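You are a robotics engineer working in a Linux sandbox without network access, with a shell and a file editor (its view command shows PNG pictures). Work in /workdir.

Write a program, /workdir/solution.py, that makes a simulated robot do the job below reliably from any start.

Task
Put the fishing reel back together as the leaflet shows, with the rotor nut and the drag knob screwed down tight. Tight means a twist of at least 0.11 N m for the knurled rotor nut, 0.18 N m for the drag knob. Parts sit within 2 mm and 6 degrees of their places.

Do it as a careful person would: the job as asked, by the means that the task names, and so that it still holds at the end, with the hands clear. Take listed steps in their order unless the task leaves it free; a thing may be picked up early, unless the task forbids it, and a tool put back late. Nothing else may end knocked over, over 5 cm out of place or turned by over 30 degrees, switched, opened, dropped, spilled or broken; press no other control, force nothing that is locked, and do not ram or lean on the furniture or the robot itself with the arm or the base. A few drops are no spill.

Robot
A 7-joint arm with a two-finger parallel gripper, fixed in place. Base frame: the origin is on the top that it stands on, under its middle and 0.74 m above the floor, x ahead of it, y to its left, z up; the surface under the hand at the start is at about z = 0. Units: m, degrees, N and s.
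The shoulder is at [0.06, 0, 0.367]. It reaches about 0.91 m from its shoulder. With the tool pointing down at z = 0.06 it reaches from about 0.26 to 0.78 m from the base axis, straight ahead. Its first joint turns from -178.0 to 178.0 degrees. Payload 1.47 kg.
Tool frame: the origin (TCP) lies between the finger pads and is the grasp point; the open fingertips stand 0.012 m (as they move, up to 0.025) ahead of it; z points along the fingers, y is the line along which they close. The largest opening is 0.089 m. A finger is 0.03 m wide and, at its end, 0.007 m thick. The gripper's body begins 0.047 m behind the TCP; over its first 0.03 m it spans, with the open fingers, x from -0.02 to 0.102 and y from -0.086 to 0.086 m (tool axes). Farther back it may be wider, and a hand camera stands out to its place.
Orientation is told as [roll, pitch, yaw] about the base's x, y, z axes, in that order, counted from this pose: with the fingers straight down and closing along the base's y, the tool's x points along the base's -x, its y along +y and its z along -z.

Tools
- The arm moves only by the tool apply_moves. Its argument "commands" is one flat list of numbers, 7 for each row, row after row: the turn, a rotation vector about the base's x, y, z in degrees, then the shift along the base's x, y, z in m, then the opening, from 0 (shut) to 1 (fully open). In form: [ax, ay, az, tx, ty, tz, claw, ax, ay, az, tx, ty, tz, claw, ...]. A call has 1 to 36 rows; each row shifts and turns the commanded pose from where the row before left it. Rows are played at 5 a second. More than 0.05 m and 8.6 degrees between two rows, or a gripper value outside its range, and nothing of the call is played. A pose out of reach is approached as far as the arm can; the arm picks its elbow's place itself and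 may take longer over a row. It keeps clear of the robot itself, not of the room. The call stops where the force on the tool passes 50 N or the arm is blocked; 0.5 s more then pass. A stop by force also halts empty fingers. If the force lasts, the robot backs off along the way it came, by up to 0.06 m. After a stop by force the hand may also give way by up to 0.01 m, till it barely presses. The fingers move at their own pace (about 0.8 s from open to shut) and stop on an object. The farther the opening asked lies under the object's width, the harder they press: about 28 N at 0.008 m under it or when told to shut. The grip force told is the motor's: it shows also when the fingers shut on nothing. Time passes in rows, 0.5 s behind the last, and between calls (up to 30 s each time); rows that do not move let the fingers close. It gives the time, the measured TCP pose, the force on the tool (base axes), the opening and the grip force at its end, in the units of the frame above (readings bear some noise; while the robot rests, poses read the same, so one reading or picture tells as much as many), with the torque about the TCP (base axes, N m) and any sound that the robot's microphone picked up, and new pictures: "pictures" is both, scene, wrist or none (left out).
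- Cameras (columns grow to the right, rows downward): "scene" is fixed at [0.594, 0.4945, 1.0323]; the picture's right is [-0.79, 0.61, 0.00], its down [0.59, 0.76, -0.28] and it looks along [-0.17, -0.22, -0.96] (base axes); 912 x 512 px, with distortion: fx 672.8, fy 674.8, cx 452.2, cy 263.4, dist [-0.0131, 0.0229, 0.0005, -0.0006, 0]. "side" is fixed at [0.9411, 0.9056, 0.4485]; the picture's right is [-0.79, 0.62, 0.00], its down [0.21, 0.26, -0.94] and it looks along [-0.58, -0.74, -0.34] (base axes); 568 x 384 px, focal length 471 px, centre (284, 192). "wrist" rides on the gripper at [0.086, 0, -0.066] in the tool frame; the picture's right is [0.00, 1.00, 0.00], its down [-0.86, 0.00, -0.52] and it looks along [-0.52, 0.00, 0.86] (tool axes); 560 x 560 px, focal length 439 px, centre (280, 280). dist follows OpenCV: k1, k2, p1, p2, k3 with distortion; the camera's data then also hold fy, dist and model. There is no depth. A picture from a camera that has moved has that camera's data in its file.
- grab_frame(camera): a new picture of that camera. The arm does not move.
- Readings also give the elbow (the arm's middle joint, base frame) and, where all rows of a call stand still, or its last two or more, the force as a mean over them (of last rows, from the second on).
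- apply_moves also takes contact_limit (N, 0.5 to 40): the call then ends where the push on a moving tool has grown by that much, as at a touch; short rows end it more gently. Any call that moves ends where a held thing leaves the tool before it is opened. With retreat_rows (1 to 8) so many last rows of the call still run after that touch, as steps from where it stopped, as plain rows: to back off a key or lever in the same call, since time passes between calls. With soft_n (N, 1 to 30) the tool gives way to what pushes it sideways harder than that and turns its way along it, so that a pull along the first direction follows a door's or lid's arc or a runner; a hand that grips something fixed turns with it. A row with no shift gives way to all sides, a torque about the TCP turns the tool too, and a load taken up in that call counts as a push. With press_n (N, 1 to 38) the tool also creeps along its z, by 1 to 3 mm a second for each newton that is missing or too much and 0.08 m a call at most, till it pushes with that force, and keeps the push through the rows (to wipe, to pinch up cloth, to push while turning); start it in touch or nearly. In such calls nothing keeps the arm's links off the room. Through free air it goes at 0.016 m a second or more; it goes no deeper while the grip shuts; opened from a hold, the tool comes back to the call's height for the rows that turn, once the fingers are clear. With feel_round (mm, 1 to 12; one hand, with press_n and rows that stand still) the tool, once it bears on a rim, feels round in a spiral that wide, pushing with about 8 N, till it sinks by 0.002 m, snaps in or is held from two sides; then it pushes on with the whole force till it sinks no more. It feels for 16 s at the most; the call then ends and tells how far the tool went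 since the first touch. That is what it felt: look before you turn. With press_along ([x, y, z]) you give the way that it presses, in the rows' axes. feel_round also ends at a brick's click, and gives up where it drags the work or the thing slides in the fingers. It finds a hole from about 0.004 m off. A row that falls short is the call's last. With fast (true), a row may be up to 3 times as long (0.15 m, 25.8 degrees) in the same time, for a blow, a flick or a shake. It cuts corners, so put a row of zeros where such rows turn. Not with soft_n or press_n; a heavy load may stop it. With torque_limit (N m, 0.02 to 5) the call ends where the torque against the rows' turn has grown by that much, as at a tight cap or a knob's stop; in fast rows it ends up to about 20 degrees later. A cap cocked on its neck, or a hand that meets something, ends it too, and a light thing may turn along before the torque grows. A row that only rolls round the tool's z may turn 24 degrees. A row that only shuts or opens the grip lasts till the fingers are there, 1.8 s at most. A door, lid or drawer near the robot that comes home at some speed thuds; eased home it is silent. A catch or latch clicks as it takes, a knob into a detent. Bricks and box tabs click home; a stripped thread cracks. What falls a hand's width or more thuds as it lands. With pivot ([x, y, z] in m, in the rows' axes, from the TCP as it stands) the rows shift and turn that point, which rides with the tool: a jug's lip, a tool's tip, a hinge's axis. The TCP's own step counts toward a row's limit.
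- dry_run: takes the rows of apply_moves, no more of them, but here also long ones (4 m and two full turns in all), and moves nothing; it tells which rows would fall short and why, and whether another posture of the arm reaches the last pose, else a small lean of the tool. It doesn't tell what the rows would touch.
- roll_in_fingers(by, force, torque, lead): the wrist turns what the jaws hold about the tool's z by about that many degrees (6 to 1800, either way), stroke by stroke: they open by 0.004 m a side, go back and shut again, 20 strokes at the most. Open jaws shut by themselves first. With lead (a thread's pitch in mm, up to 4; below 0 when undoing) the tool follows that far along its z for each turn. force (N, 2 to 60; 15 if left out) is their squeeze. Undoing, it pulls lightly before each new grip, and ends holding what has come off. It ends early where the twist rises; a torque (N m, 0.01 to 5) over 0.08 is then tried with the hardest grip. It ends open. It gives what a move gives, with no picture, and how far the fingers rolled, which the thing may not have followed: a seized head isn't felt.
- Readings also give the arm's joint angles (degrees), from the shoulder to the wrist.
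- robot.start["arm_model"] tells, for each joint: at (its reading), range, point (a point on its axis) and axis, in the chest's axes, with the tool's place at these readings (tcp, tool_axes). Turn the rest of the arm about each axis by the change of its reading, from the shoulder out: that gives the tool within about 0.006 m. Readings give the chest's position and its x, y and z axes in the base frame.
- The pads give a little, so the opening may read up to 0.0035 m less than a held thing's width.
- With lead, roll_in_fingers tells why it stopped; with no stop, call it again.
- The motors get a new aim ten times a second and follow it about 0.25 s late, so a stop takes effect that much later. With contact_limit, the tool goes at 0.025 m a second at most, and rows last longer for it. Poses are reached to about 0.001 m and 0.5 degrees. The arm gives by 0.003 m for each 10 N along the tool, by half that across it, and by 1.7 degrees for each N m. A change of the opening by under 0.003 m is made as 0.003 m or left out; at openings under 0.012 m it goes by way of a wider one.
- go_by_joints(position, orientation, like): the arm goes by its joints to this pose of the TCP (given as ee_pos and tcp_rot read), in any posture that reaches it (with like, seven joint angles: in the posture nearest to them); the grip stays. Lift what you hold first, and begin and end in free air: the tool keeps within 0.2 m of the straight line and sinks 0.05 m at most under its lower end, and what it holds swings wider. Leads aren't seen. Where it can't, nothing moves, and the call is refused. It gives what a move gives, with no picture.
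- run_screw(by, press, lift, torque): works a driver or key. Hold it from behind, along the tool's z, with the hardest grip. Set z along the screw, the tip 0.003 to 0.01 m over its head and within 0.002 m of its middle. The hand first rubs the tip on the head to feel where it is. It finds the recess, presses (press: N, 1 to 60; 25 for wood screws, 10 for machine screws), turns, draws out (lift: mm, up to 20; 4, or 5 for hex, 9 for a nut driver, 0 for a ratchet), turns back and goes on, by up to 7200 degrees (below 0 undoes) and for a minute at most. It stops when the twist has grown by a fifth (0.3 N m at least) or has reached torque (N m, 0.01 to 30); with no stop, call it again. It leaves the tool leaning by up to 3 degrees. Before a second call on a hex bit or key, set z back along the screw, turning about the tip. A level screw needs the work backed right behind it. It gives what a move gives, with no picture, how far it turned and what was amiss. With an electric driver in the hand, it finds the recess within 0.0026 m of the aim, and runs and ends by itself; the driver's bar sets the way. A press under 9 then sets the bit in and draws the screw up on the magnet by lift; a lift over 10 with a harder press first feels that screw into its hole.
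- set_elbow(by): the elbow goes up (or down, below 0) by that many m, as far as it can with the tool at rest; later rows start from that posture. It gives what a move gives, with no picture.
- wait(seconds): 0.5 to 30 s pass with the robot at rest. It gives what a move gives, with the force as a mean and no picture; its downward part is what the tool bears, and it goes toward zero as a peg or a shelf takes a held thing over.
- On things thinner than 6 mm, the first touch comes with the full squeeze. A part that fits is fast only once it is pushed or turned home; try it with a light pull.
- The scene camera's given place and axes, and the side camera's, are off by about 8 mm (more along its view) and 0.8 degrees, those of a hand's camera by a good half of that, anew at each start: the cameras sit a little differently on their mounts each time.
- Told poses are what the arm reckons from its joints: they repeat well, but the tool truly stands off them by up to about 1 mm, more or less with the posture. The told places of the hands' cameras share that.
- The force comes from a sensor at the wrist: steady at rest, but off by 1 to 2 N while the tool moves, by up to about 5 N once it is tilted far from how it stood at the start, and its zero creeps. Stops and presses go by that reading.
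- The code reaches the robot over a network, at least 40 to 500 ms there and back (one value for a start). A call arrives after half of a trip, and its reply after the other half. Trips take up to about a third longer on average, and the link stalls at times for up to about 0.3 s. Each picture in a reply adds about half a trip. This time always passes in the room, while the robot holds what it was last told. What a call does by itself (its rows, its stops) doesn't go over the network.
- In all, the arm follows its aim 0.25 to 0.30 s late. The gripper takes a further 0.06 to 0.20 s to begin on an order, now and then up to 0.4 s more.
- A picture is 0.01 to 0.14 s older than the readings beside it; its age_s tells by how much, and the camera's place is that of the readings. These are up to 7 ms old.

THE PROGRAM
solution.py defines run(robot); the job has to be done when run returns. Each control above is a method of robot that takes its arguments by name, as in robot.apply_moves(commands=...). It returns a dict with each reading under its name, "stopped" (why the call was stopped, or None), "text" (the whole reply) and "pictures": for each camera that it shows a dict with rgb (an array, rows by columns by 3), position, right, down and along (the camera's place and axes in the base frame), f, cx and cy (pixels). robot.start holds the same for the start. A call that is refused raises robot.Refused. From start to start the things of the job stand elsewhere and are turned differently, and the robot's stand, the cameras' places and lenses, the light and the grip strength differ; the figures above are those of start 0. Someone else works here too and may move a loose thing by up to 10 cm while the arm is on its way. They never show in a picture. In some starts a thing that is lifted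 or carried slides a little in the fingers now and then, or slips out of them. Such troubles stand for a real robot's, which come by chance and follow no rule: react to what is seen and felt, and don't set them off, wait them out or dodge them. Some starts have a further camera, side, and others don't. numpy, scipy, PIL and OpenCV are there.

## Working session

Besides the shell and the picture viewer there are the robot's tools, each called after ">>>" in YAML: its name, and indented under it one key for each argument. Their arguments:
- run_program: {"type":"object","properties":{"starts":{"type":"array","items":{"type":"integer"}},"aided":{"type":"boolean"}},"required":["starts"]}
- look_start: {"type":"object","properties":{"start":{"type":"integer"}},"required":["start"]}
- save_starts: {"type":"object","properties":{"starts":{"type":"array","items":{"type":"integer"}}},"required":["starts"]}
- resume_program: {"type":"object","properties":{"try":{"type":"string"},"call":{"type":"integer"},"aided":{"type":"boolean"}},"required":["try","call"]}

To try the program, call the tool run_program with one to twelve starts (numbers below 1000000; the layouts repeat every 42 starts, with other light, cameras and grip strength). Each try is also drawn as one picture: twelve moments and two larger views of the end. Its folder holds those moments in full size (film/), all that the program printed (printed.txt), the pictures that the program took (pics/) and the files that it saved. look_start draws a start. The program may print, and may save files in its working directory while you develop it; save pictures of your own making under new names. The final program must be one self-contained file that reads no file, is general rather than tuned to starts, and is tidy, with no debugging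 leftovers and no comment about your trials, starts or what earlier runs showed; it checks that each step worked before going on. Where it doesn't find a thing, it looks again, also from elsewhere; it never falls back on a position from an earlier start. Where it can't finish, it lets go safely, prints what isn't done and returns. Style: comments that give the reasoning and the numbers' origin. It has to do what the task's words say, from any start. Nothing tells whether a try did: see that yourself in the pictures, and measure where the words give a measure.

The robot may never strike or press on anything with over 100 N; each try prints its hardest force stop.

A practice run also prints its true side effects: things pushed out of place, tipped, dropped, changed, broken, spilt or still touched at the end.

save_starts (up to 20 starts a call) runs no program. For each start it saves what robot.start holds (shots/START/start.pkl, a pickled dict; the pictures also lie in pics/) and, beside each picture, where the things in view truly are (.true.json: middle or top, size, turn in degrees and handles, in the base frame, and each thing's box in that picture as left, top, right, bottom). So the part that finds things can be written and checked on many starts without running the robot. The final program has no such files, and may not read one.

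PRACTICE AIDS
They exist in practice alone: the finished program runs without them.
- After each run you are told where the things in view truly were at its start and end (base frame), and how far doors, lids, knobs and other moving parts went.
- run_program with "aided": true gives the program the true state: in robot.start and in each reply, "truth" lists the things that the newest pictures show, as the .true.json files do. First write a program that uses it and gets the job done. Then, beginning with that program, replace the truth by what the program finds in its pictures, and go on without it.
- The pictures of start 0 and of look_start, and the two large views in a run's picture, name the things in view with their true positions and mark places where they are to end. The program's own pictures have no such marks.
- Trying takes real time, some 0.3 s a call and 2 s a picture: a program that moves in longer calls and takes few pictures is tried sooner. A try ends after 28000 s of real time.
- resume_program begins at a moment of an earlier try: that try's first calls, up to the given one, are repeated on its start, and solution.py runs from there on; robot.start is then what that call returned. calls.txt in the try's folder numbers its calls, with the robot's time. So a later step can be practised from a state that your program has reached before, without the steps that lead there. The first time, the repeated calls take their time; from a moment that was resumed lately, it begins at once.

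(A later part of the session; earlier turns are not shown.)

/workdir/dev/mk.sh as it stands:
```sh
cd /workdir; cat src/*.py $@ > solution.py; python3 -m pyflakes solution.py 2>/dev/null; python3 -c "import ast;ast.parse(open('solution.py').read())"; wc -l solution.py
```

```bash
cd /workdir && sh dev/mk.sh dev/hooks.py; wc -l solution.py src/*; tail -30 solution.py; cat dev/sum.sh
```

```text
2062 solution.py
  2062 solution.py
    11 src/00_head.py
   262 src/10_geom.py
   139 src/20_things.py
   190 src/30_vision.py
   161 src/35_edges.py
   255 src/40_arm.py
   323 src/50_plan.py
   290 src/55_scout.py
   396 src/60_job.py
  4089 total
    if isinstance(x, Pose):
        t = f' tilt {x.tilt:.1f}' if 0.05 < x.tilt < 90 else (f' lean {180 - x.tilt:.1f}' if x.tilt >= 90 else '')
        return '<%.1f %.1f %.1f y%.1f%s>' % (*(x.p * 1000), yaw_of(x) if x.tilt >= 90 else x.yaw, t)
    if isinstance(x, (float, np.floating)): return f'{x:.4g}'
    if isinstance(x, (np.ndarray, list, tuple)): return '[' + ' '.join(_f(y) for y in x) + ']'
    if isinstance(x, str): return x[:140]
    return str(x)
def dev(*a):
    _D['lines'].append('%6.1f ' % _D['job'].arm.reading['time_s'] + ' '.join(_f(x) for x in a))
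def dev_begin(job):
    _D['job'] = job; play = job.arm.play
    def guarded(*a, **k):
        if job.arm.reading['time_s'] > 2600 or time.time() - _D["t0"] > 4500: raise RuntimeError('watchdog')
        r = play(*a, **k)
        t = job.arm.reading['text']
        for l in t.split('\n'):
            if 'sound' in l.lower() or 'heard' in l.lower(): dev('SOUND', l)
        return r
    job.arm.play = guarded
def dev_view(scout, view):
    arm = scout.arm; P = lambda p: (p.p, p.R)
    _D['views'].append(dict(told=P(view.told), mount=P(scout.mount), tool=P(arm.pose), width=arm.width, t=arm.reading['time_s'],
                            places={m.name: P(p) for m, p in scout.places.items()}, truth=arm.reading.get('truth'), held=_D['job'].held and P(_D['job'].held)))
    dev('LOOK', len(_D['views']) - 1, arm.pose, np.round(arm.reading['joint angles']))
def dev_end():
    dev('END real', time.time() - _D['t0'], 'cpu', time.process_time())
    open('log.txt', 'w').write('\n'.join(_D['lines']) + '\n' + traceback.format_exc())
    pickle.dump(_D['views'], open('views.pkl', 'wb'))
def dev_offset(): return np.zeros(3)
def dev_text(arm): _D['lines'].append('   TEXT ' + arm.reading['text'][:600].replace('\n', ' | '))
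# troubles only
for d in "$@"; do echo "## $(basename $d) $(grep END $d/log.txt | cut -c1-40) looks $(grep -c LOOK $d/log.txt)"; grep -e '!!!' -e ' hunt ' -e examined -e ' felt ' -e 'set down' -e Error -e 'plan washer rest' $d/log.txt | cut -c1-150 | head -${N:-12}; done
```

>>> run_program:
  starts: [251,252,253,254,255,256,257,258,259,260,261,262]

```text
start 251: the program ran to its end; ended at 747 s after 323 calls; force stops 0; side effects: none; picture: runs/060_start251/film.png
truly, at the start (base frame, m): reel rotor middle [0.277, 0.101, 0.021], turned -100.0 degrees; click gear middle [0.486, -0.172, 0.004], turned -50.0 degrees; reel spool middle [0.848, 0.107, 0.023], turned -51.0 degrees; fiber drag washer middle [0.29, -0.099, 0.02], turned 28.0 degrees; steel drag washer middle [0.244, -0.123, 0.02], turned 28.0 degrees; knurled rotor nut middle [0.613, 0.065, 0.006], turned -127.0 degrees; drag knob middle [0.704, 0.044, 0.011], turned 104.0 degrees; leaflet middle [0.515, 0.325, 0.133], turned 11.0 degrees; washer rest middle [0.267, -0.111, 0.009], turned 28.0 degrees
truly, at the end (base frame, m): reel rotor middle [0.483, -0.006, 0.113], turned -166.0 degrees; click gear middle [0.485, -0.015, 0.12], turned 123.0 degrees; reel spool middle [0.485, -0.015, 0.124], turned 89.0 degrees; fiber drag washer middle [0.485, -0.015, 0.136], turned -138.0 degrees; steel drag washer middle [0.485, -0.015, 0.139], turned -115.0 degrees; knurled rotor nut middle [0.485, -0.015, 0.11], turned -129.0 degrees; drag knob middle [0.485, -0.015, 0.152], turned -78.0 degrees; washer rest middle [0.265, -0.112, 0.009], turned 28.0 degrees; leaflet middle [0.515, 0.325, 0.133], turned 11.0 degrees
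Trying again: stopped in row 25: the held thing left the tool; the commanded pose is now the measured one.
Trying again: stopped in row 24: the held thing left the tool; the commanded pose is now the measured one.

start 252: the program ran to its end; ended at 830 s after 347 calls; force stops 0; side effects: none; picture: runs/060_start252/film.png
truly, at the start (base frame, m): reel rotor middle [0.507, 0.344, 0.021], turned 81.0 degrees; click gear middle [0.675, 0.376, 0.004], turned 101.0 degrees; reel spool middle [0.138, 0.258, 0.023], turned -60.0 degrees; fiber drag washer middle [0.642, 0.132, 0.02], turned -156.0 degrees; steel drag washer middle [0.69, 0.153, 0.02], turned -156.0 degrees; knurled rotor nut middle [0.57, 0.108, 0.006], turned -123.0 degrees; drag knob middle [0.37, 0.201, 0.011], turned 40.0 degrees; leaflet middle [0.627, -0.05, 0.133], turned -175.0 degrees
truly, at the end (base frame, m): reel rotor middle [0.486, 0.192, 0.113], turned -171.0 degrees; click gear middle [0.488, 0.184, 0.12], turned -105.0 degrees; reel spool middle [0.488, 0.184, 0.124], turned 49.0 degrees; fiber drag washer middle [0.488, 0.184, 0.136], turned 98.0 degrees; steel drag washer middle [0.488, 0.184, 0.139], turned 107.0 degrees; knurled rotor nut middle [0.487, 0.184, 0.11], turned -114.0 degrees; drag knob middle [0.487, 0.184, 0.152], turned -138.0 degrees; leaflet middle [0.627, -0.05, 0.133], turned -175.0 degrees; washer rest middle [0.666, 0.142, 0.009], turned -156.0 degrees
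Trying again: the arm fell short.

start 253: the program ran to its end; ended at 623 s after 306 calls; force stops 0; side effects: none; picture: runs/060_start253/film.png
truly, at the start (base frame, m): reel rotor middle [0.575, -0.293, 0.021], turned -87.0 degrees; click gear middle [0.812, -0.207, 0.004], turned 85.0 degrees; reel spool middle [0.596, -0.133, 0.023], turned 121.0 degrees; fiber drag washer middle [0.629, -0.024, 0.02], turned 176.0 degrees; steel drag washer middle [0.681, -0.028, 0.02], turned 176.0 degrees; knurled rotor nut middle [0.419, 0.05, 0.006], turned 62.0 degrees; drag knob middle [0.252, -0.082, 0.011], turned -98.0 degrees; washer rest middle [0.655, -0.026, 0.009], turned 176.0 degrees
truly, at the end (base frame, m): reel rotor middle [0.468, -0.147, 0.113], turned 169.0 degrees; click gear middle [0.468, -0.155, 0.12], turned -82.0 degrees; reel spool middle [0.467, -0.155, 0.124], turned -94.0 degrees; fiber drag washer middle [0.467, -0.155, 0.136], turned -118.0 degrees; steel drag washer middle [0.467, -0.155, 0.139], turned -118.0 degrees; knurled rotor nut middle [0.467, -0.155, 0.11], turned 23.0 degrees; drag knob middle [0.467, -0.155, 0.152], turned 95.0 degrees; washer rest middle [0.655, -0.026, 0.009], turned 176.0 degrees; leaflet middle [0.486, -0.468, 0.133], turned 172.0 degrees

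start 254: the program ran to its end; ended at 638 s after 307 calls; force stops 0; side effects: none; picture: runs/060_start254/film.png
truly, at the start (base frame, m): reel rotor middle [0.571, 0.295, 0.021], turned 163.0 degrees; click gear middle [0.419, 0.302, 0.004], turned -137.0 degrees; reel spool middle [0.412, 0.132, 0.023], turned 45.0 degrees; fiber drag washer middle [0.754, 0.311, 0.02], turned -178.0 degrees; steel drag washer middle [0.806, 0.312, 0.02], turned -178.0 degrees; knurled rotor nut middle [0.46, 0.068, 0.006], turned 111.0 degrees; drag knob middle [0.237, -0.062, 0.011], turned 86.0 degrees; leaflet middle [0.661, -0.042, 0.133], turned -133.0 degrees
truly, at the end (base frame, m): reel rotor middle [0.479, 0.212, 0.113], turned -144.0 degrees; click gear middle [0.484, 0.205, 0.12], turned 2.0 degrees; reel spool middle [0.485, 0.205, 0.124], turned -151.0 degrees; fiber drag washer middle [0.484, 0.205, 0.136], turned -62.0 degrees; steel drag washer middle [0.484, 0.205, 0.139], turned -56.0 degrees; knurled rotor nut middle [0.484, 0.205, 0.11], turned 117.0 degrees; drag knob middle [0.484, 0.205, 0.152], turned -38.0 degrees; leaflet middle [0.661, -0.042, 0.133], turned -133.0 degrees; washer rest middle [0.779, 0.312, 0.009], turned -179.0 degrees

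start 255: the program ran to its end; ended at 649 s after 298 calls; force stops 0; side effects: none; picture: runs/060_start255/film.png
truly, at the start (base frame, m): reel rotor middle [0.569, 0.208, 0.021], turned -21.0 degrees; click gear middle [0.563, 0.279, 0.004], turned -97.0 degrees; reel spool middle [0.3, 0.235, 0.023], turned 93.0 degrees; fiber drag washer middle [0.739, 0.061, 0.02], turned 151.0 degrees; steel drag washer middle [0.784, 0.036, 0.02], turned 151.0 degrees; knurled rotor nut middle [0.224, 0.066, 0.006], turned -3.0 degrees; drag knob middle [0.362, 0.074, 0.011], turned -26.0 degrees; leaflet middle [0.581, -0.184, 0.133], turned 172.0 degrees
truly, at the end (base frame, m): reel rotor middle [0.525, 0.109, 0.113], turned 178.0 degrees; click gear middle [0.525, 0.1, 0.12], turned 45.0 degrees; reel spool middle [0.525, 0.1, 0.124], turned -143.0 degrees; fiber drag washer middle [0.525, 0.1, 0.136], turned -77.0 degrees; steel drag washer middle [0.525, 0.1, 0.139], turned -81.0 degrees; knurled rotor nut middle [0.525, 0.1, 0.11], turned -11.0 degrees; drag knob middle [0.525, 0.1, 0.152], turned 164.0 degrees; leaflet middle [0.581, -0.184, 0.133], turned 172.0 degrees; washer rest middle [0.761, 0.049, 0.009], turned 151.0 degrees

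start 256: the program ran to its end; ended at 623 s after 292 calls; force stops 0; side effects: none; picture: runs/060_start256/film.png
truly, at the start (base frame, m): reel rotor middle [0.53, 0.186, 0.021], turned -34.0 degrees; click gear middle [0.401, 0.173, 0.004], turned -141.0 degrees; reel spool middle [0.342, 0.091, 0.023], turned -127.0 degrees; fiber drag washer middle [0.753, 0.105, 0.02], turned -168.0 degrees; steel drag washer middle [0.804, 0.115, 0.02], turned -168.0 degrees; knurled rotor nut middle [0.418, 0.064, 0.006], turned -152.0 degrees; drag knob middle [0.42, -0.014, 0.011], turned 102.0 degrees; leaflet middle [0.571, -0.177, 0.133], turned -160.0 degrees
truly, at the end (base frame, m): reel rotor middle [0.504, 0.088, 0.113], turned -171.0 degrees; click gear middle [0.506, 0.08, 0.12], turned -2.0 degrees; reel spool middle [0.505, 0.08, 0.124], turned 22.0 degrees; fiber drag washer middle [0.505, 0.079, 0.136], turned 52.0 degrees; steel drag washer middle [0.506, 0.08, 0.139], turned 4.0 degrees; knurled rotor nut middle [0.505, 0.08, 0.11], turned -15.0 degrees; drag knob middle [0.505, 0.08, 0.152], turned -19.0 degrees; leaflet middle [0.571, -0.177, 0.133], turned -160.0 degrees; washer rest middle [0.777, 0.11, 0.009], turned -168.0 degrees

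start 257: the program ran to its end; ended at 651 s after 220 calls; force stops 0; side effects: reel knob on the floor; picture: runs/060_start257/film.png
truly, at the start (base frame, m): reel rotor middle [0.046, 0.408, 0.021], turned 168.0 degrees; click gear middle [0.065, 0.329, 0.004], turned -54.0 degrees; reel spool middle [0.079, 0.644, 0.023], turned -65.0 degrees; fiber drag washer middle [0.241, 0.327, 0.02], turned 99.0 degrees; steel drag washer middle [0.249, 0.276, 0.02], turned 99.0 degrees; knurled rotor nut middle [0.132, 0.425, 0.006], turned -173.0 degrees; drag knob middle [0.252, 0.485, 0.011], turned -83.0 degrees; leaflet middle [-0.162, 0.472, 0.133], turned 99.0 degrees
truly, at the end (base frame, m): 
Trying again: stopped in row 11: the held thing left the tool; the commanded pose is now the measured one.
Stopped: the drag knob is not to be seen. Not done: drag knob.

start 258: the program ran to its end; ended at 676 s after 305 calls; force stops 0; side effects: none; picture: runs/060_start258/film.png
truly, at the start (base frame, m): reel rotor middle [0.479, 0.355, 0.021], turned 57.0 degrees; click gear middle [0.551, 0.414, 0.004], turned -155.0 degrees; reel spool middle [0.328, 0.147, 0.023], turned 117.0 degrees; fiber drag washer middle [0.694, 0.376, 0.02], turned -158.0 degrees; steel drag washer middle [0.742, 0.396, 0.02], turned -158.0 degrees; knurled rotor nut middle [0.521, 0.094, 0.006], turned -168.0 degrees; drag knob middle [0.281, 0.077, 0.011], turned 136.0 degrees; leaflet middle [0.522, -0.101, 0.133], turned -138.0 degrees
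truly, at the end (base frame, m): reel rotor middle [0.422, 0.211, 0.113], turned -147.0 degrees; click gear middle [0.426, 0.205, 0.12], turned -8.0 degrees; reel spool middle [0.426, 0.205, 0.124], turned -68.0 degrees; fiber drag washer middle [0.426, 0.205, 0.136], turned -58.0 degrees; steel drag washer middle [0.427, 0.205, 0.139], turned -58.0 degrees; knurled rotor nut middle [0.426, 0.204, 0.11], turned -151.0 degrees; drag knob middle [0.426, 0.204, 0.152], turned -10.0 degrees; leaflet middle [0.522, -0.101, 0.133], turned -138.0 degrees
Trying again: the fingers missed the spool.

start 259: the program ran to its end; ended at 787 s after 325 calls; force stops 0; side effects: none; picture: runs/060_start259/film.png
truly, at the start (base frame, m): reel rotor middle [0.472, -0.375, 0.021], turned 135.0 degrees; click gear middle [0.174, -0.259, 0.004], turned -126.0 degrees; reel spool middle [0.343, -0.49, 0.023], turned -47.0 degrees; fiber drag washer middle [0.311, -0.604, 0.02], turned 140.0 degrees; steel drag washer middle [0.351, -0.637, 0.02], turned 140.0 degrees; knurled rotor nut middle [0.341, -0.27, 0.006], turned -74.0 degrees; drag knob middle [0.389, -0.226, 0.011], turned 65.0 degrees; leaflet middle [0.032, -0.511, 0.133], turned 123.0 degrees; washer rest middle [0.331, -0.62, 0.009], turned 140.0 degrees
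truly, at the end (base frame, m): reel rotor middle [0.273, -0.34, 0.113], turned 123.0 degrees; click gear middle [0.266, -0.345, 0.12], turned 52.0 degrees; reel spool middle [0.266, -0.345, 0.124], turned 112.0 degrees; fiber drag washer middle [0.266, -0.345, 0.136], turned -10.0 degrees; steel drag washer middle [0.266, -0.345, 0.139], turned -11.0 degrees; knurled rotor nut middle [0.265, -0.345, 0.11], turned -101.0 degrees; drag knob middle [0.265, -0.345, 0.152], turned -116.0 degrees; leaflet middle [0.032, -0.511, 0.133], turned 123.0 degrees; washer rest middle [0.331, -0.62, 0.009], turned 140.0 degrees
Trying again: the fingers missed the steel washer.
Trying again: the fingers missed the steel washer.

start 260: the program ran to its end; ended at 704 s after 313 calls; force stops 0; side effects: none; picture: runs/060_start260/film.png
truly, at the start (base frame, m): reel rotor middle [0.683, -0.182, 0.021], turned 85.0 degrees; click gear middle [0.452, 0.056, 0.004], turned -179.0 degrees; reel spool middle [0.239, 0.078, 0.023], turned -60.0 degrees; fiber drag washer middle [0.66, -0.425, 0.02], turned 107.0 degrees; steel drag washer middle [0.675, -0.475, 0.02], turned 107.0 degrees; knurled rotor nut middle [0.342, 0.037, 0.006], turned -88.0 degrees; drag knob middle [0.453, -0.072, 0.011], turned -140.0 degrees; leaflet middle [0.342, -0.461, 0.133], turned 148.0 degrees
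truly, at the end (base frame, m): reel rotor middle [0.461, -0.176, 0.113], turned 140.0 degrees; click gear middle [0.455, -0.183, 0.12], turned -54.0 degrees; reel spool middle [0.456, -0.184, 0.124], turned 58.0 degrees; fiber drag washer middle [0.455, -0.184, 0.136], turned -133.0 degrees; steel drag washer middle [0.456, -0.184, 0.139], turned -116.0 degrees; knurled rotor nut middle [0.456, -0.183, 0.11], turned -126.0 degrees; drag knob middle [0.456, -0.183, 0.152], turned 52.0 degrees; leaflet middle [0.342, -0.461, 0.133], turned 148.0 degrees
Trying again: the fingers missed the spool.

start 261: the program ran to its end; ended at 620 s after 288 calls; force stops 0; side effects: none; picture: runs/060_start261/film.png
truly, at the start (base frame, m): reel rotor middle [0.627, 0.372, 0.021], turned -68.0 degrees; click gear middle [0.553, 0.181, 0.004], turned 133.0 degrees; reel spool middle [0.515, 0.278, 0.023], turned 154.0 degrees; fiber drag washer middle [0.688, 0.249, 0.02], turned 169.0 degrees; steel drag washer middle [0.739, 0.239, 0.02], turned 169.0 degrees; knurled rotor nut middle [0.316, 0.079, 0.006], turned 64.0 degrees; drag knob middle [0.307, 0.223, 0.011], turned 173.0 degrees
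truly, at the end (base frame, m): reel rotor middle [0.416, 0.172, 0.113], turned -166.0 degrees; click gear middle [0.418, 0.165, 0.12], turned -58.0 degrees; reel spool middle [0.418, 0.165, 0.124], turned -50.0 degrees; fiber drag washer middle [0.418, 0.165, 0.136], turned -61.0 degrees; steel drag washer middle [0.418, 0.165, 0.139], turned -65.0 degrees; knurled rotor nut middle [0.418, 0.165, 0.11], turned 79.0 degrees; drag knob middle [0.418, 0.165, 0.152], turned 1.0 degrees; leaflet middle [0.376, -0.138, 0.133], turned -148.0 degrees; washer rest middle [0.713, 0.244, 0.009], turned 169.0 degrees

start 262: the program ran to its end; ended at 640 s after 300 calls; force stops 0; side effects: none; picture: runs/060_start262/film.png
truly, at the start (base frame, m): reel rotor middle [0.235, 0.15, 0.021], turned -84.0 degrees; click gear middle [0.106, 0.466, 0.004], turned 11.0 degrees; reel spool middle [0.025, 0.417, 0.023], turned 131.0 degrees; fiber drag washer middle [0.094, 0.344, 0.02], turned 121.0 degrees; steel drag washer middle [0.121, 0.299, 0.02], turned 121.0 degrees; knurled rotor nut middle [0.058, 0.651, 0.006], turned 40.0 degrees; drag knob middle [0.154, 0.637, 0.011], turned 152.0 degrees
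truly, at the end (base frame, m): reel rotor middle [0.078, 0.559, 0.113], turned 103.0 degrees; click gear middle [0.07, 0.557, 0.12], turned 22.0 degrees; reel spool middle [0.07, 0.557, 0.124], turned -72.0 degrees; fiber drag washer middle [0.07, 0.557, 0.136], turned -26.0 degrees; steel drag washer middle [0.07, 0.557, 0.139], turned -50.0 degrees; knurled rotor nut middle [0.07, 0.557, 0.11], turned 83.0 degrees; drag knob middle [0.07, 0.557, 0.152], turned -16.0 degrees; leaflet middle [-0.179, 0.538, 0.133], turned 98.0 degrees; washer rest middle [0.108, 0.322, 0.009], turned 121.0 degrees
```

```bash
cd /workdir && N=14 sh dev/sum.sh runs/060*; grep -h -e 'rotor turn' -e 'made room' runs/060*/log.txt; grep -h ' held [rd]' runs/060*/log.txt | cut -c1-100
```

```text
## 060_start251  747.2 END real 1144 cpu 94.91 looks 42
  69.4 !!! TROUBLE stopped in row 25: the held thing left the tool; the commanded pose is now the measured one <473.9 -1.6 206.8 y-84.1 lean 0.3> 0.07
  81.8 hunt rotor [324.5 -15.55 24.31] 0.25
 113.4 examined rotor 2 0.8012 <330.3 -16.3 26.6 y76.1 lean 61.0> [325.9 -34.13 16.43]
 144.2 !!! TROUBLE stopped in row 24: the held thing left the tool; the commanded pose is now the measured one <377.7 -122.9 76.1 y-134.6 lean 56.9> 0
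 145.5 hunt rotor [355.5 -131.9 0] 0.32
 180.7 examined rotor 2 0.8841 <330.2 -42.5 -0.4 y35.4> [330.2 -42.54 20.64]
## 060_start252  830.1 END real 1321 cpu 46.25 looks 38
 307.0 felt <487.9 184.4 114.8 y-5.6 tilt 0.7> [-0.1 -0.3 1.1] 0.0204
 393.6 felt <487.8 183.0 154.0 y114.7 tilt 1.1> [0.3 -0.4 0.4] 0.0248
 420.0 felt <492.9 186.1 153.9 y114.7 tilt 0.3> [-0.7 0.8 6.6] 0.0248
 423.4 !!! TROUBLE the arm fell short <488.8 182.3 185.7 y-155.8 lean 5.0> 0.0248
 433.1 set down fibre washer <580.6 300.4 7.7 y119.8 tilt 4.8> <580.5 300.3 28.2 y-150.2 lean 0.2> stopped in row 15: the force on the tool changed by
 438.7 hunt fibre washer [580.6 300.4 7.67] 0.32
 454.5 examined fibre washer 2 0.8902 <580.8 299.5 0.1 y0.0> [580.8 299.5 1.578]
## 060_start253  622.6 END real 1020 cpu 39.3 looks 31
## 060_start254  638.4 END real 1043 cpu 42.55 looks 32
 294.0 hunt fibre washer [788.2 307.2 -1.041e-13] 0.25
## 060_start255  649.2 END real 1061 cpu 39.97 looks 31
## 060_start256  622.5 END real 1027 cpu 39.15 looks 31
## 060_start257  651.0 END real 839.7 cpu 133.7 looks 54
 398.1 !!! TROUBLE stopped in row 11: the held thing left the tool; the commanded pose is now the measured one <168.5 508.6 177.1 y-104.6 lean 0.1> 0.
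 399.5 hunt drag knob [168.2 507.8 0] 0.32
 420.4 examined drag knob 2 0.461 <5.5 516.4 28.0 y-104.7 lean 36.0> [-0.7334 518 19.08]
 450.6 examined drag knob 2 0.4511 <144.5 478.5 32.4 y-103.7 lean 80.0> [142 468 30.53]
 450.6 hunt drag knob [88.61 426.7 20.75] 0.25
 481.7 examined drag knob 2 0.4547 <-82.2 363.4 25.1 y42.8 lean 81.9> [-74.25 370.8 23.59]
 504.3 examined drag knob 2 0.5043 <1.1 520.6 7.3 y20.8> [1.064 520.6 18.32]
 504.3 hunt drag knob [-4.636 527.5 32.36] 0.25
 511.8 hunt drag knob [-14.79 538.7 20.75] 0.25
 518.3 hunt drag knob [84.02 614 -0.0664] 0.32
 542.0 examined drag knob 2 0.4608 <32.5 517.6 10.0 y8.5> [32.49 517.6 20.99]
 542.0 hunt drag knob [115.1 416.5 -0.0664] 0.32
 553.4 hunt drag knob [247.7 538.5 -0.0664] 0.32
 562.9 hunt drag knob [-5.684 528.6 29.66] 0.25
## 060_start258  676.4 END real 1058 cpu 44.21 looks 35
 276.6 !!! TROUBLE the fingers missed the spool <327.7 146.5 40.4 y-179.5 lean 0.3> 0.0456
 280.0 hunt spool [326.6 147 -6.376e-13] 0.32
 301.5 examined spool 2 0.9026 <365.2 58.5 -0.5 y0.0> [365.2 58.47 21.98]
## 060_start259  787.2 END real 1151 cpu 53.51 looks 42
 361.6 hunt steel washer [210 -261.5 -0.02748] 0.32
 380.9 examined steel washer 2 0.6465 <78.9 -371.9 41.1 y-134.3 tilt 66.0> [77.78 -372.7 41.66]
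 398.5 !!! TROUBLE the fingers missed the steel washer <65.6 -378.9 59.6 y-144.6 lean 9.1> 0.0132
 402.3 hunt steel washer [78.92 -371.9 41.05] 0.32
 424.0 examined steel washer 2 0.6139 <149.1 -519.0 29.2 y-142.8 lean 77.7> [147.9 -519.8 28.92]
 450.6 !!! TROUBLE the fingers missed the steel washer <164.4 -510.0 43.9 y33.6 lean 24.3> 0.0132
 454.2 hunt steel washer [149.1 -519 29.24] 0.32
 472.6 examined steel washer 2 0.8651 <350.8 -637.0 17.6 y-0.0> [350.8 -637 19.08]
## 060_start260  704.1 END real 1066 cpu 46.05 looks 36
 300.9 !!! TROUBLE the fingers missed the spool <241.3 79.0 40.4 y-149.5 lean 8.0> 0.0465
 304.4 hunt spool [240.4 79.26 -1.029e-12] 0.32
 321.0 examined spool 2 0.7286 <148.4 39.4 -1.6 y-2.2 tilt 0.3> [148.6 39.45 20.87]
## 060_start261  620.0 END real 1019 cpu 36.73 looks 31
## 060_start262  640.1 END real 1051 cpu 37.44 looks 31
 745.3 rotor turned by 1
 807.6 rotor turned by 5
 828.0 rotor turned by 0
 621.0 rotor turned by -1
 636.7 rotor turned by 0
 647.4 rotor turned by 0
 620.7 rotor turned by 1
 674.6 rotor turned by 0
 785.2 rotor turned by 1
 702.3 rotor turned by -1
 618.0 rotor turned by 0
 638.4 rotor turned by 0
 356.8 held rotor nut 0.2329 0.1037
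 735.9 held drag knob 0.9108 0.1396
 257.9 held rotor nut 0.2429 0.104
 798.7 held drag knob 0.8029 0.1399
 233.2 held rotor nut 0.1657 0.104
 612.0 held drag knob 0.7077 0.1399
 227.5 held rotor nut 0.2729 0.1039
 627.6 held drag knob 0.5885 0.1399
 245.2 held rotor nut 0.2357 0.1038
 639.1 held drag knob 0.8615 0.1397
 233.4 held rotor nut 0.17 0.104
 612.0 held drag knob 0.7062 0.1399
 241.3 held rotor nut 0.2257 0.1039
 225.3 held rotor nut 0.2014 0.1038
 665.8 held drag knob 0.7046 0.1398
 251.3 held rotor nut 0.2157 0.1038
 775.0 held drag knob 0.6762 0.1398
 246.2 held rotor nut 0.2329 0.1041
 691.6 held drag knob 0.8608 0.1399
 232.0 held rotor nut 0.2029 0.1039
 609.6 held drag knob 0.8877 0.1399
 241.3 held rotor nut 0.1914 0.1039
 627.7 held drag knob 0.8854 0.1398
```

View /workdir/runs/060_start257/film.png

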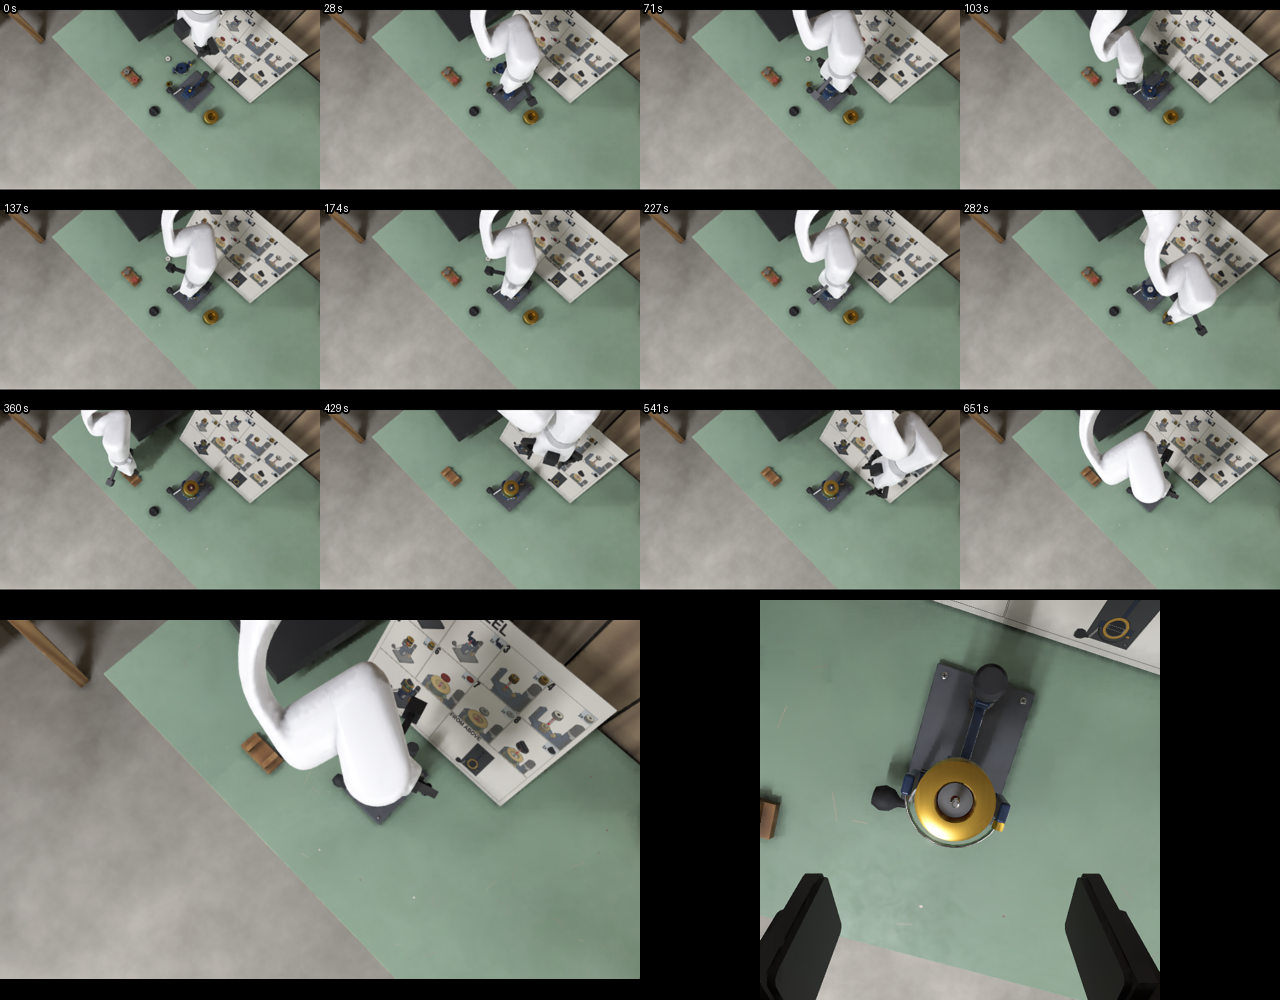

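```bash
cd /workdir && awk '$1>375 && $1<425' runs/060_start257/log.txt | cut -c1-260; echo; grep -n -v LOOK runs/060_start259/log.txt | cut -c1-220 | head -90
```

```text
 375.4 slid steel washer 5 None <99.2 515.3 149.7 y-21.2 tilt 0.3> <99.5 515.3 150.4 y-21.1> [-0.2 0.7 0.6] 0.0241
 379.2 LOOK 25 <99.6 515.1 201.2 y-96.2 lean 0.3> [64 20 24 116 -11 47 9]
 379.2 on shaft steel washer [0.82 0.61 0.45 0.28 0.27] 0.6552 0.8202 <99.6 515.3 138.0 y-21.1>
 379.2 ===== drag knob
 379.2 plan drag knob <251.8 487.2 -0.0 y-83.6> <251.8 487.2 25.8 y-113.6 lean 0.0> 0 [-0 -0 1] True False
 384.1 LOOK 26 <251.6 486.9 135.8 y-113.5 lean 0.0> [54 27 15 116 -11 38 10]
 384.1 notice drag knob 0.8904 <251.9 485.8 -0.0 y-82.2>
 391.1 down drag knob None <251.5 485.9 25.3 y-113.5 lean 0.0> <251.9 485.8 25.8 y-113.6 lean 0.0> [-0.4 0.1 0.2]
 392.7 gripped 0.042 28 [-0.4 0.4 0.5]
 398.1 SOUND heard: thud
 398.1 !!! TROUBLE stopped in row 11: the held thing left the tool; the commanded pose is now the measured one <168.5 508.6 177.1 y-104.6 lean 0.1> 0.0296
 399.5 SOUND heard: thud, thud, thud
 399.5 hunt drag knob [168.2 507.8 0] 0.32
 402.9 LOOK 27 <169.5 511.7 223.0 y-102.1 lean 20.1> [55 9 22 133 -9 18 7]
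 402.9 notice washer rest 0.9275 <245.3 301.4 -0.0 y-81.3>
 412.9 LOOK 28 <4.0 553.8 133.4 y-84.1 lean 0.1> [73 34 24 107 -20 43 13]
 420.4 LOOK 29 <7.4 528.8 201.6 y36.1 lean 20.0> [43 46 59 98 -22 67 -109]
 420.4 examined drag knob 2 0.461 <5.5 516.4 28.0 y-104.7 lean 36.0> [-0.7334 518 19.08]

1:   3.1 by joints <332.7 -358.1 400.0 y-232.7 lean 30.0> <332.7 -357.6 400.3 y-232.6 lean 29.8> [-53 -26 0 142 0 34 -0] [-51 -26 -2 141 -2 35 1] None
3:   4.2 reel 0.9186
10:  34.5 calibrated <265.0 -345.1 -0.0 y33.3> 0.8434 <-0.5 -3.8 -9.0 y0.0 tilt 0.5>
11:  34.5 notice washer rest 0.8616 <330.8 -621.5 -0.0 y-40.5>
12:  34.5 notice spool 0.886 <342.4 -490.5 -0.0 y0.0>
13:  34.5 notice rotor 0.8155 <465.2 -382.5 -0.0 y44.6>
14:  34.5 notice drag knob 0.8136 <387.8 -227.1 -0.0 y63.4>
15:  34.5 notice click gear 0.9284 <173.1 -258.6 0.0 y0.0>
16:  34.5 notice rotor nut 0.891 <341.1 -269.5 -0.0 y0.0>
17:  34.5 notice fibre washer 0.9175 <310.6 -605.3 18.0 y-40.5>
18:  34.5 notice steel washer 0.8799 <351.0 -638.3 18.0 y-40.5>
19:  34.5 spots 24
20:  34.5 ===== rotor
21:  34.5 plan rotor <465.2 -382.5 -0.0 y44.6> <465.2 -382.5 36.9 y-135.4 lean 0.0> 0 [-0 -0 1] True False
22:  53.7 by joints <262.6 -344.7 320.0 y20.4 lean 0.0> <262.5 -345.2 319.9 y20.5 lean 0.3> [-60 -13 0 132 0 61 100] [-58 -13 -1 132 -0 61 100] None
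23:  53.7 straightened <262.5 -345.2 319.9 y20.5 lean 0.3> [-58 -13 -1 132 -0 61 100]
25:  62.4 notice washer rest 0.876 <331.1 -621.1 -0.0 y-40.1>
26:  62.4 notice spool 0.8137 <343.4 -489.9 -0.0 y0.0>
27:  62.4 notice rotor 0.8942 <465.8 -381.3 -0.0 y45.6>
28:  62.4 notice fibre washer 0.865 <311.3 -604.3 18.0 y-40.5>
29:  62.4 notice steel washer 0.6447 <351.4 -637.7 18.0 y-40.1>
30:  70.0 down rotor None <465.4 -381.2 36.6 y-134.4 lean 0.0> <465.8 -381.3 36.9 y-134.4 lean 0.0> [0.1 0 0.2]
31:  71.8 gripped 0.0825 27.8 [0 0.1 0.5]
33:  81.2 in hand rotor 0 -> [2.2 -0.2 4.5] [-0 2.7 -0]
34:  89.3 slid rotor 5 None <264.9 -345.5 91.7 y33.5 tilt 0.2> <265.0 -345.1 92.0 y33.3> [-0.1 0 0.6] 0.0821
36:  93.7 on shaft rotor [0.8 0.73 0.52 0.46 0.4] 0.7826 0.8042 <265.3 -345.0 91.7 y33.9>
37:  93.7 ===== rotor nut
38:  93.7 plan rotor nut <341.1 -269.5 -0.0 y0.0> <341.1 -269.5 26.9 y-210.0 lean 0.0> 0 [-0 -0 1] True False
39: 101.0 by joints <341.1 -269.5 136.9 y-210.0 lean 0.0> <341.0 -269.7 137.1 y-209.9 lean 0.2> [-44 7 0 146 0 27 -14] [-44 7 -0 146 -0 28 -14] None
41: 102.1 notice drag knob 0.8541 <389.2 -226.1 -0.0 y64.6>
42: 102.1 notice rotor nut 0.9333 <341.5 -270.2 -0.0 y0.0>
43: 102.1 notice steel washer 0 None
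44: 109.4 down rotor nut None <341.4 -269.8 26.7 y-209.9 lean 0.2> <341.5 -270.2 26.9 y-210.0 lean 0.0> [0.2 -0.1 0.1]
45: 111.1 gripped 0.0209 27.6 [0.3 0 0.4]
47: 118.5 in hand rotor nut 0 -> [-0.6 0 -0.1] [0 0 0]
48: 125.1 slid rotor nut 5 stopped in row 17: the force on the tool changed by as much as was asked; the commanded pose now lies on the row's line, as far along as the <265.0 -344.9 110.3 y-26.7> <265.0 -345.1 110.0 y-26
50: 129.8 on shaft rotor nut [0.85 0.79 0.5 0.49 0.39] 0.6609 0.8507 <265.1 -345.1 110.0 y-26.7>
51: 137.6   turned -158.7 -158.7 False 0.11 0.0268 [0.3 0.1 0] [-0.02 0.04 0] [-63 8 4 143 -1 28 -158]
52: 139.2 stroke 1 0.11 0.0196 [0.6 0 0.2] [-0.02 0 0] [-63 8 4 143 -1 28 -158]
53: 143.6   turned 320 320 False 0.1091 0.0196 [0.3 0.6 0.2] [0.01 0.01 -0.01] [-27 10 -31 143 11 29 153]
54: 144.8   turned 9.1 9.1 False 0.1091 0.0196 [0 0.2 0.3] [0.01 0.01 0.01] [-25 10 -33 143 12 29 162]
55: 150.0   turned -323 -323 False 0.1091 0.0275 [0 -0.1 0.2] [0 0.01 0] [-65 9 6 144 -2 28 -151]
56: 151.4 stroke 2 0.1091 0.0205 [0.4 0 0.2] [0.01 0 -0.02] [-65 9 6 144 -2 28 -151]
57: 155.5   turned 313 313 False 0.1082 0.0196 [0.1 0.4 0.2] [0.01 -0.01 0] [-28 10 -30 143 10 28 153]
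58: 156.8   turned 9.1 9.1 False 0.1082 0.0196 [-0.2 -0.2 0.3] [0.03 0 0.02] [-27 10 -31 143 11 29 161]
59: 162.1   turned -323 -323 False 0.1082 0.0275 [0.2 0.1 -0.1] [-0.01 0.04 0.01] [-62 9 2 143 -0 28 -154]
60: 163.8 stroke 3 0.1082 0.0205 [1.8 0.2 0.1] [-0.01 0 -0.02] [-62 9 2 143 -0 28 -153]
61: 167.9   turned 315.2 315.2 False 0.1073 0.0196 [0.1 0.1 0.3] [0.01 -0.02 -0.02] [-28 10 -30 143 11 28 153]
62: 169.2   turned 8.7 8.7 False 0.1073 0.0196 [-0.1 -0.2 0.5] [0.02 0 0.01] [-27 11 -31 143 12 28 162]
63: 174.4   turned -323 -323 False 0.1073 0.0275 [0 -0.1 0] [0.01 -0.01 0] [-62 9 3 144 -1 27 -152]
64: 176.1 stroke 4 0.1073 0.0205 [1 -0.1 0.2] [0.01 -0.02 -0.02] [-62 9 3 144 -1 27 -152]
65: 180.2   turned 314 314 False 0.1064 0.0196 [0.2 0.3 0.1] [0.03 -0.01 -0.01] [-29 11 -29 143 11 28 153]
66: 181.4   turned 8.6 8.6 False 0.1064 0.0196 [0.3 0.2 0.4] [0.03 0 0.02] [-28 11 -30 143 12 28 161]
67: 186.6   turned -323 -323 False 0.1064 0.0275 [0.4 -0.5 0.2] [0.05 0.04 0.01] [-63 9 4 143 -1 28 -152]
68: 188.2 stroke 5 0.1064 0.0205 [1.8 0.1 0.4] [0 0.03 -0.02] [-63 9 4 143 -1 28 -152]
69: 192.3   turned 314.1 314.1 False 0.1055 0.0196 [0.6 0.8 0.1] [0.01 -0.01 0] [-26 11 -32 143 13 28 152]
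70: 193.6   turned 9.9 9.9 False 0.1055 0.0196 [0.3 0.4 0.2] [0.02 0.01 0.03] [-24 11 -34 143 13 28 161]
71: 199.1   turned -323 -323 False 0.1055 0.0275 [0 0.1 0] [-0.03 -0.01 0.01] [-66 9 7 143 -2 28 -150]
72: 200.8 stroke 6 0.1055 0.0205 [1.6 0.1 0.2] [0.01 -0.03 -0.02] [-66 9 7 143 -2 28 -150]
73: 204.8   turned 312.2 312.2 False 0.1046 0.0191 [0.5 0.3 0.2] [0.01 0 0.03] [-28 11 -30 143 12 28 152]
74: 206.1   turned 10.2 10.2 False 0.1046 0.0191 [0.2 0.2 0.2] [0.01 -0.01 0.02] [-26 11 -32 143 13 28 162]
75: 211.3   turned -323 -323 False 0.1046 0.0275 [-0.1 0 0.2] [0.01 -0.02 0] [-64 10 4 143 -1 27 -152]
76: 213.1 stroke 7 0.1046 0.0205 [1.7 0.2 0.3] [0 -0.01 -0.02] [-64 10 4 143 -1 27 -152]
77: 214.3   turned 26.01 26.01 False 0.1045 0.0196 [0.8 0.2 0.5] [-0.01 -0.03 -0.01] [-66 10 6 143 -2 27 -125]
78: 221.9   turned 287.3 222.7 True 0.1039 0.0191 [-0.1 0 0.5] [0 -0.01 -0.14] [-34 11 -24 143 9 28 90]
79: 223.0   turned 3 3 False 0.1039 0.0191 [-0.1 0 0.4] [0.01 -0.01 0.15] [-34 11 -24 143 9 28 92]
80: 224.1   turned 3 3 False 0.1039 0.0196 [-0.2 -0.2 0.4] [0.01 -0.02 0.18] [-33 11 -25 143 10 28 95]
81: 227.4   turned 3 3 False 0.1039 0.0196 [-0.3 -0.5 0.4] [0.02 0.01 0.18] [-33 11 -25 143 10 28 98]
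82: 230.7   turned 3 3 False 0.1038 0.0196 [-0.3 -0.5 0.4] [0.02 -0.01 0.19] [-32 11 -26 143 10 28 100]
83: 234.1   turned 3 3 False 0.1038 0.0196 [0.2 -0.1 0.5] [0.01 -0.01 0.21] [-32 11 -26 143 10 28 103]
84: 237.6   turned 3 3 False 0.1038 0.02 [0.1 -0.3 0.3] [0 -0.03 0.33] [-31 11 -27 143 10 28 106]
85: 251.3 held rotor nut 0.2157 0.1038
87: 255.9 on shaft rotor nut [0.67 0.62 0.43 0.43 0.26] 0.454 0.6684 <265.0 -345.2 104.4 y6.5>
88: 255.9 ===== click gear
89: 255.9 plan click gear <173.1 -258.6 0.0 y0.0> <173.1 -258.6 26.6 y-255.0 lean 0.0> 0 [-0 -0 1] True False
90: 262.7 by joints <173.0 -258.6 136.6 y-255.0 lean 0.0> <173.3 -258.8 136.5 y-255.2 lean 0.2> [-42 -13 -28 167 -14 25 18] [-42 -12 -28 167 -13 25 18] None
91: 264.1 by joints <173.0 -258.6 136.6 y-255.0 lean 0.0> <173.2 -258.7 136.7 y-255.1 lean 0.2> [-54 -12 -14 167 -7 24 13] [-52 -11 -16 167 -7 24 14] None
92: 265.4 by joints <173.0 -258.6 136.6 y-255.0 lean 0.0> <173.2 -258.6 136.6 y-255.2 lean 0.2> [-66 -11 0 167 0 24 9] [-65 -11 -2 167 -0 24 9] None
94: 266.6 notice click gear 0.865 <173.6 -258.5 0.0 y0.0>
95: 266.6 notice steel washer 0 None
96: 273.6 down click gear None <173.5 -258.6 26.6 y-255.2 lean 0.2> <173.6 -258.5 26.6 y-255.0 lean 0.0> [-0.1 -0.2 0.4]
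97: 275.3 gripped 0.022 28 [-0.1 -0.2 0.7]
99: 283.0 in hand click gear 0 -> [0 -0 0] [-0 0 0]
100: 288.7 slid click gear 5 None <265.2 -345.3 116.4 y18.3> <265.0 -345.1 116.5 y18.3> [-0.1 -0.3 1.4] 0.022
102: 293.1 on shaft click gear [0.61 0.56 0.44 0.35 0.31] 0.8166 0.6079 <265.0 -345.1 116.2 y18.3>
103: 293.1 ===== spool
104: 293.1 plan spool <343.4 -489.9 -0.0 y0.0> <343.4 -489.9 40.2 y-240.0 lean 0.0> 0 [2.618e-16 1.512e-16 1] True False
106: 299.0 notice spool 0.8731 <342.9 -490.2 -0.0 y-0.0>
107: 299.0 notice fibre washer 0.9307 <310.9 -604.3 18.0 y-40.5>
108: 299.0 notice steel washer 0 None
```

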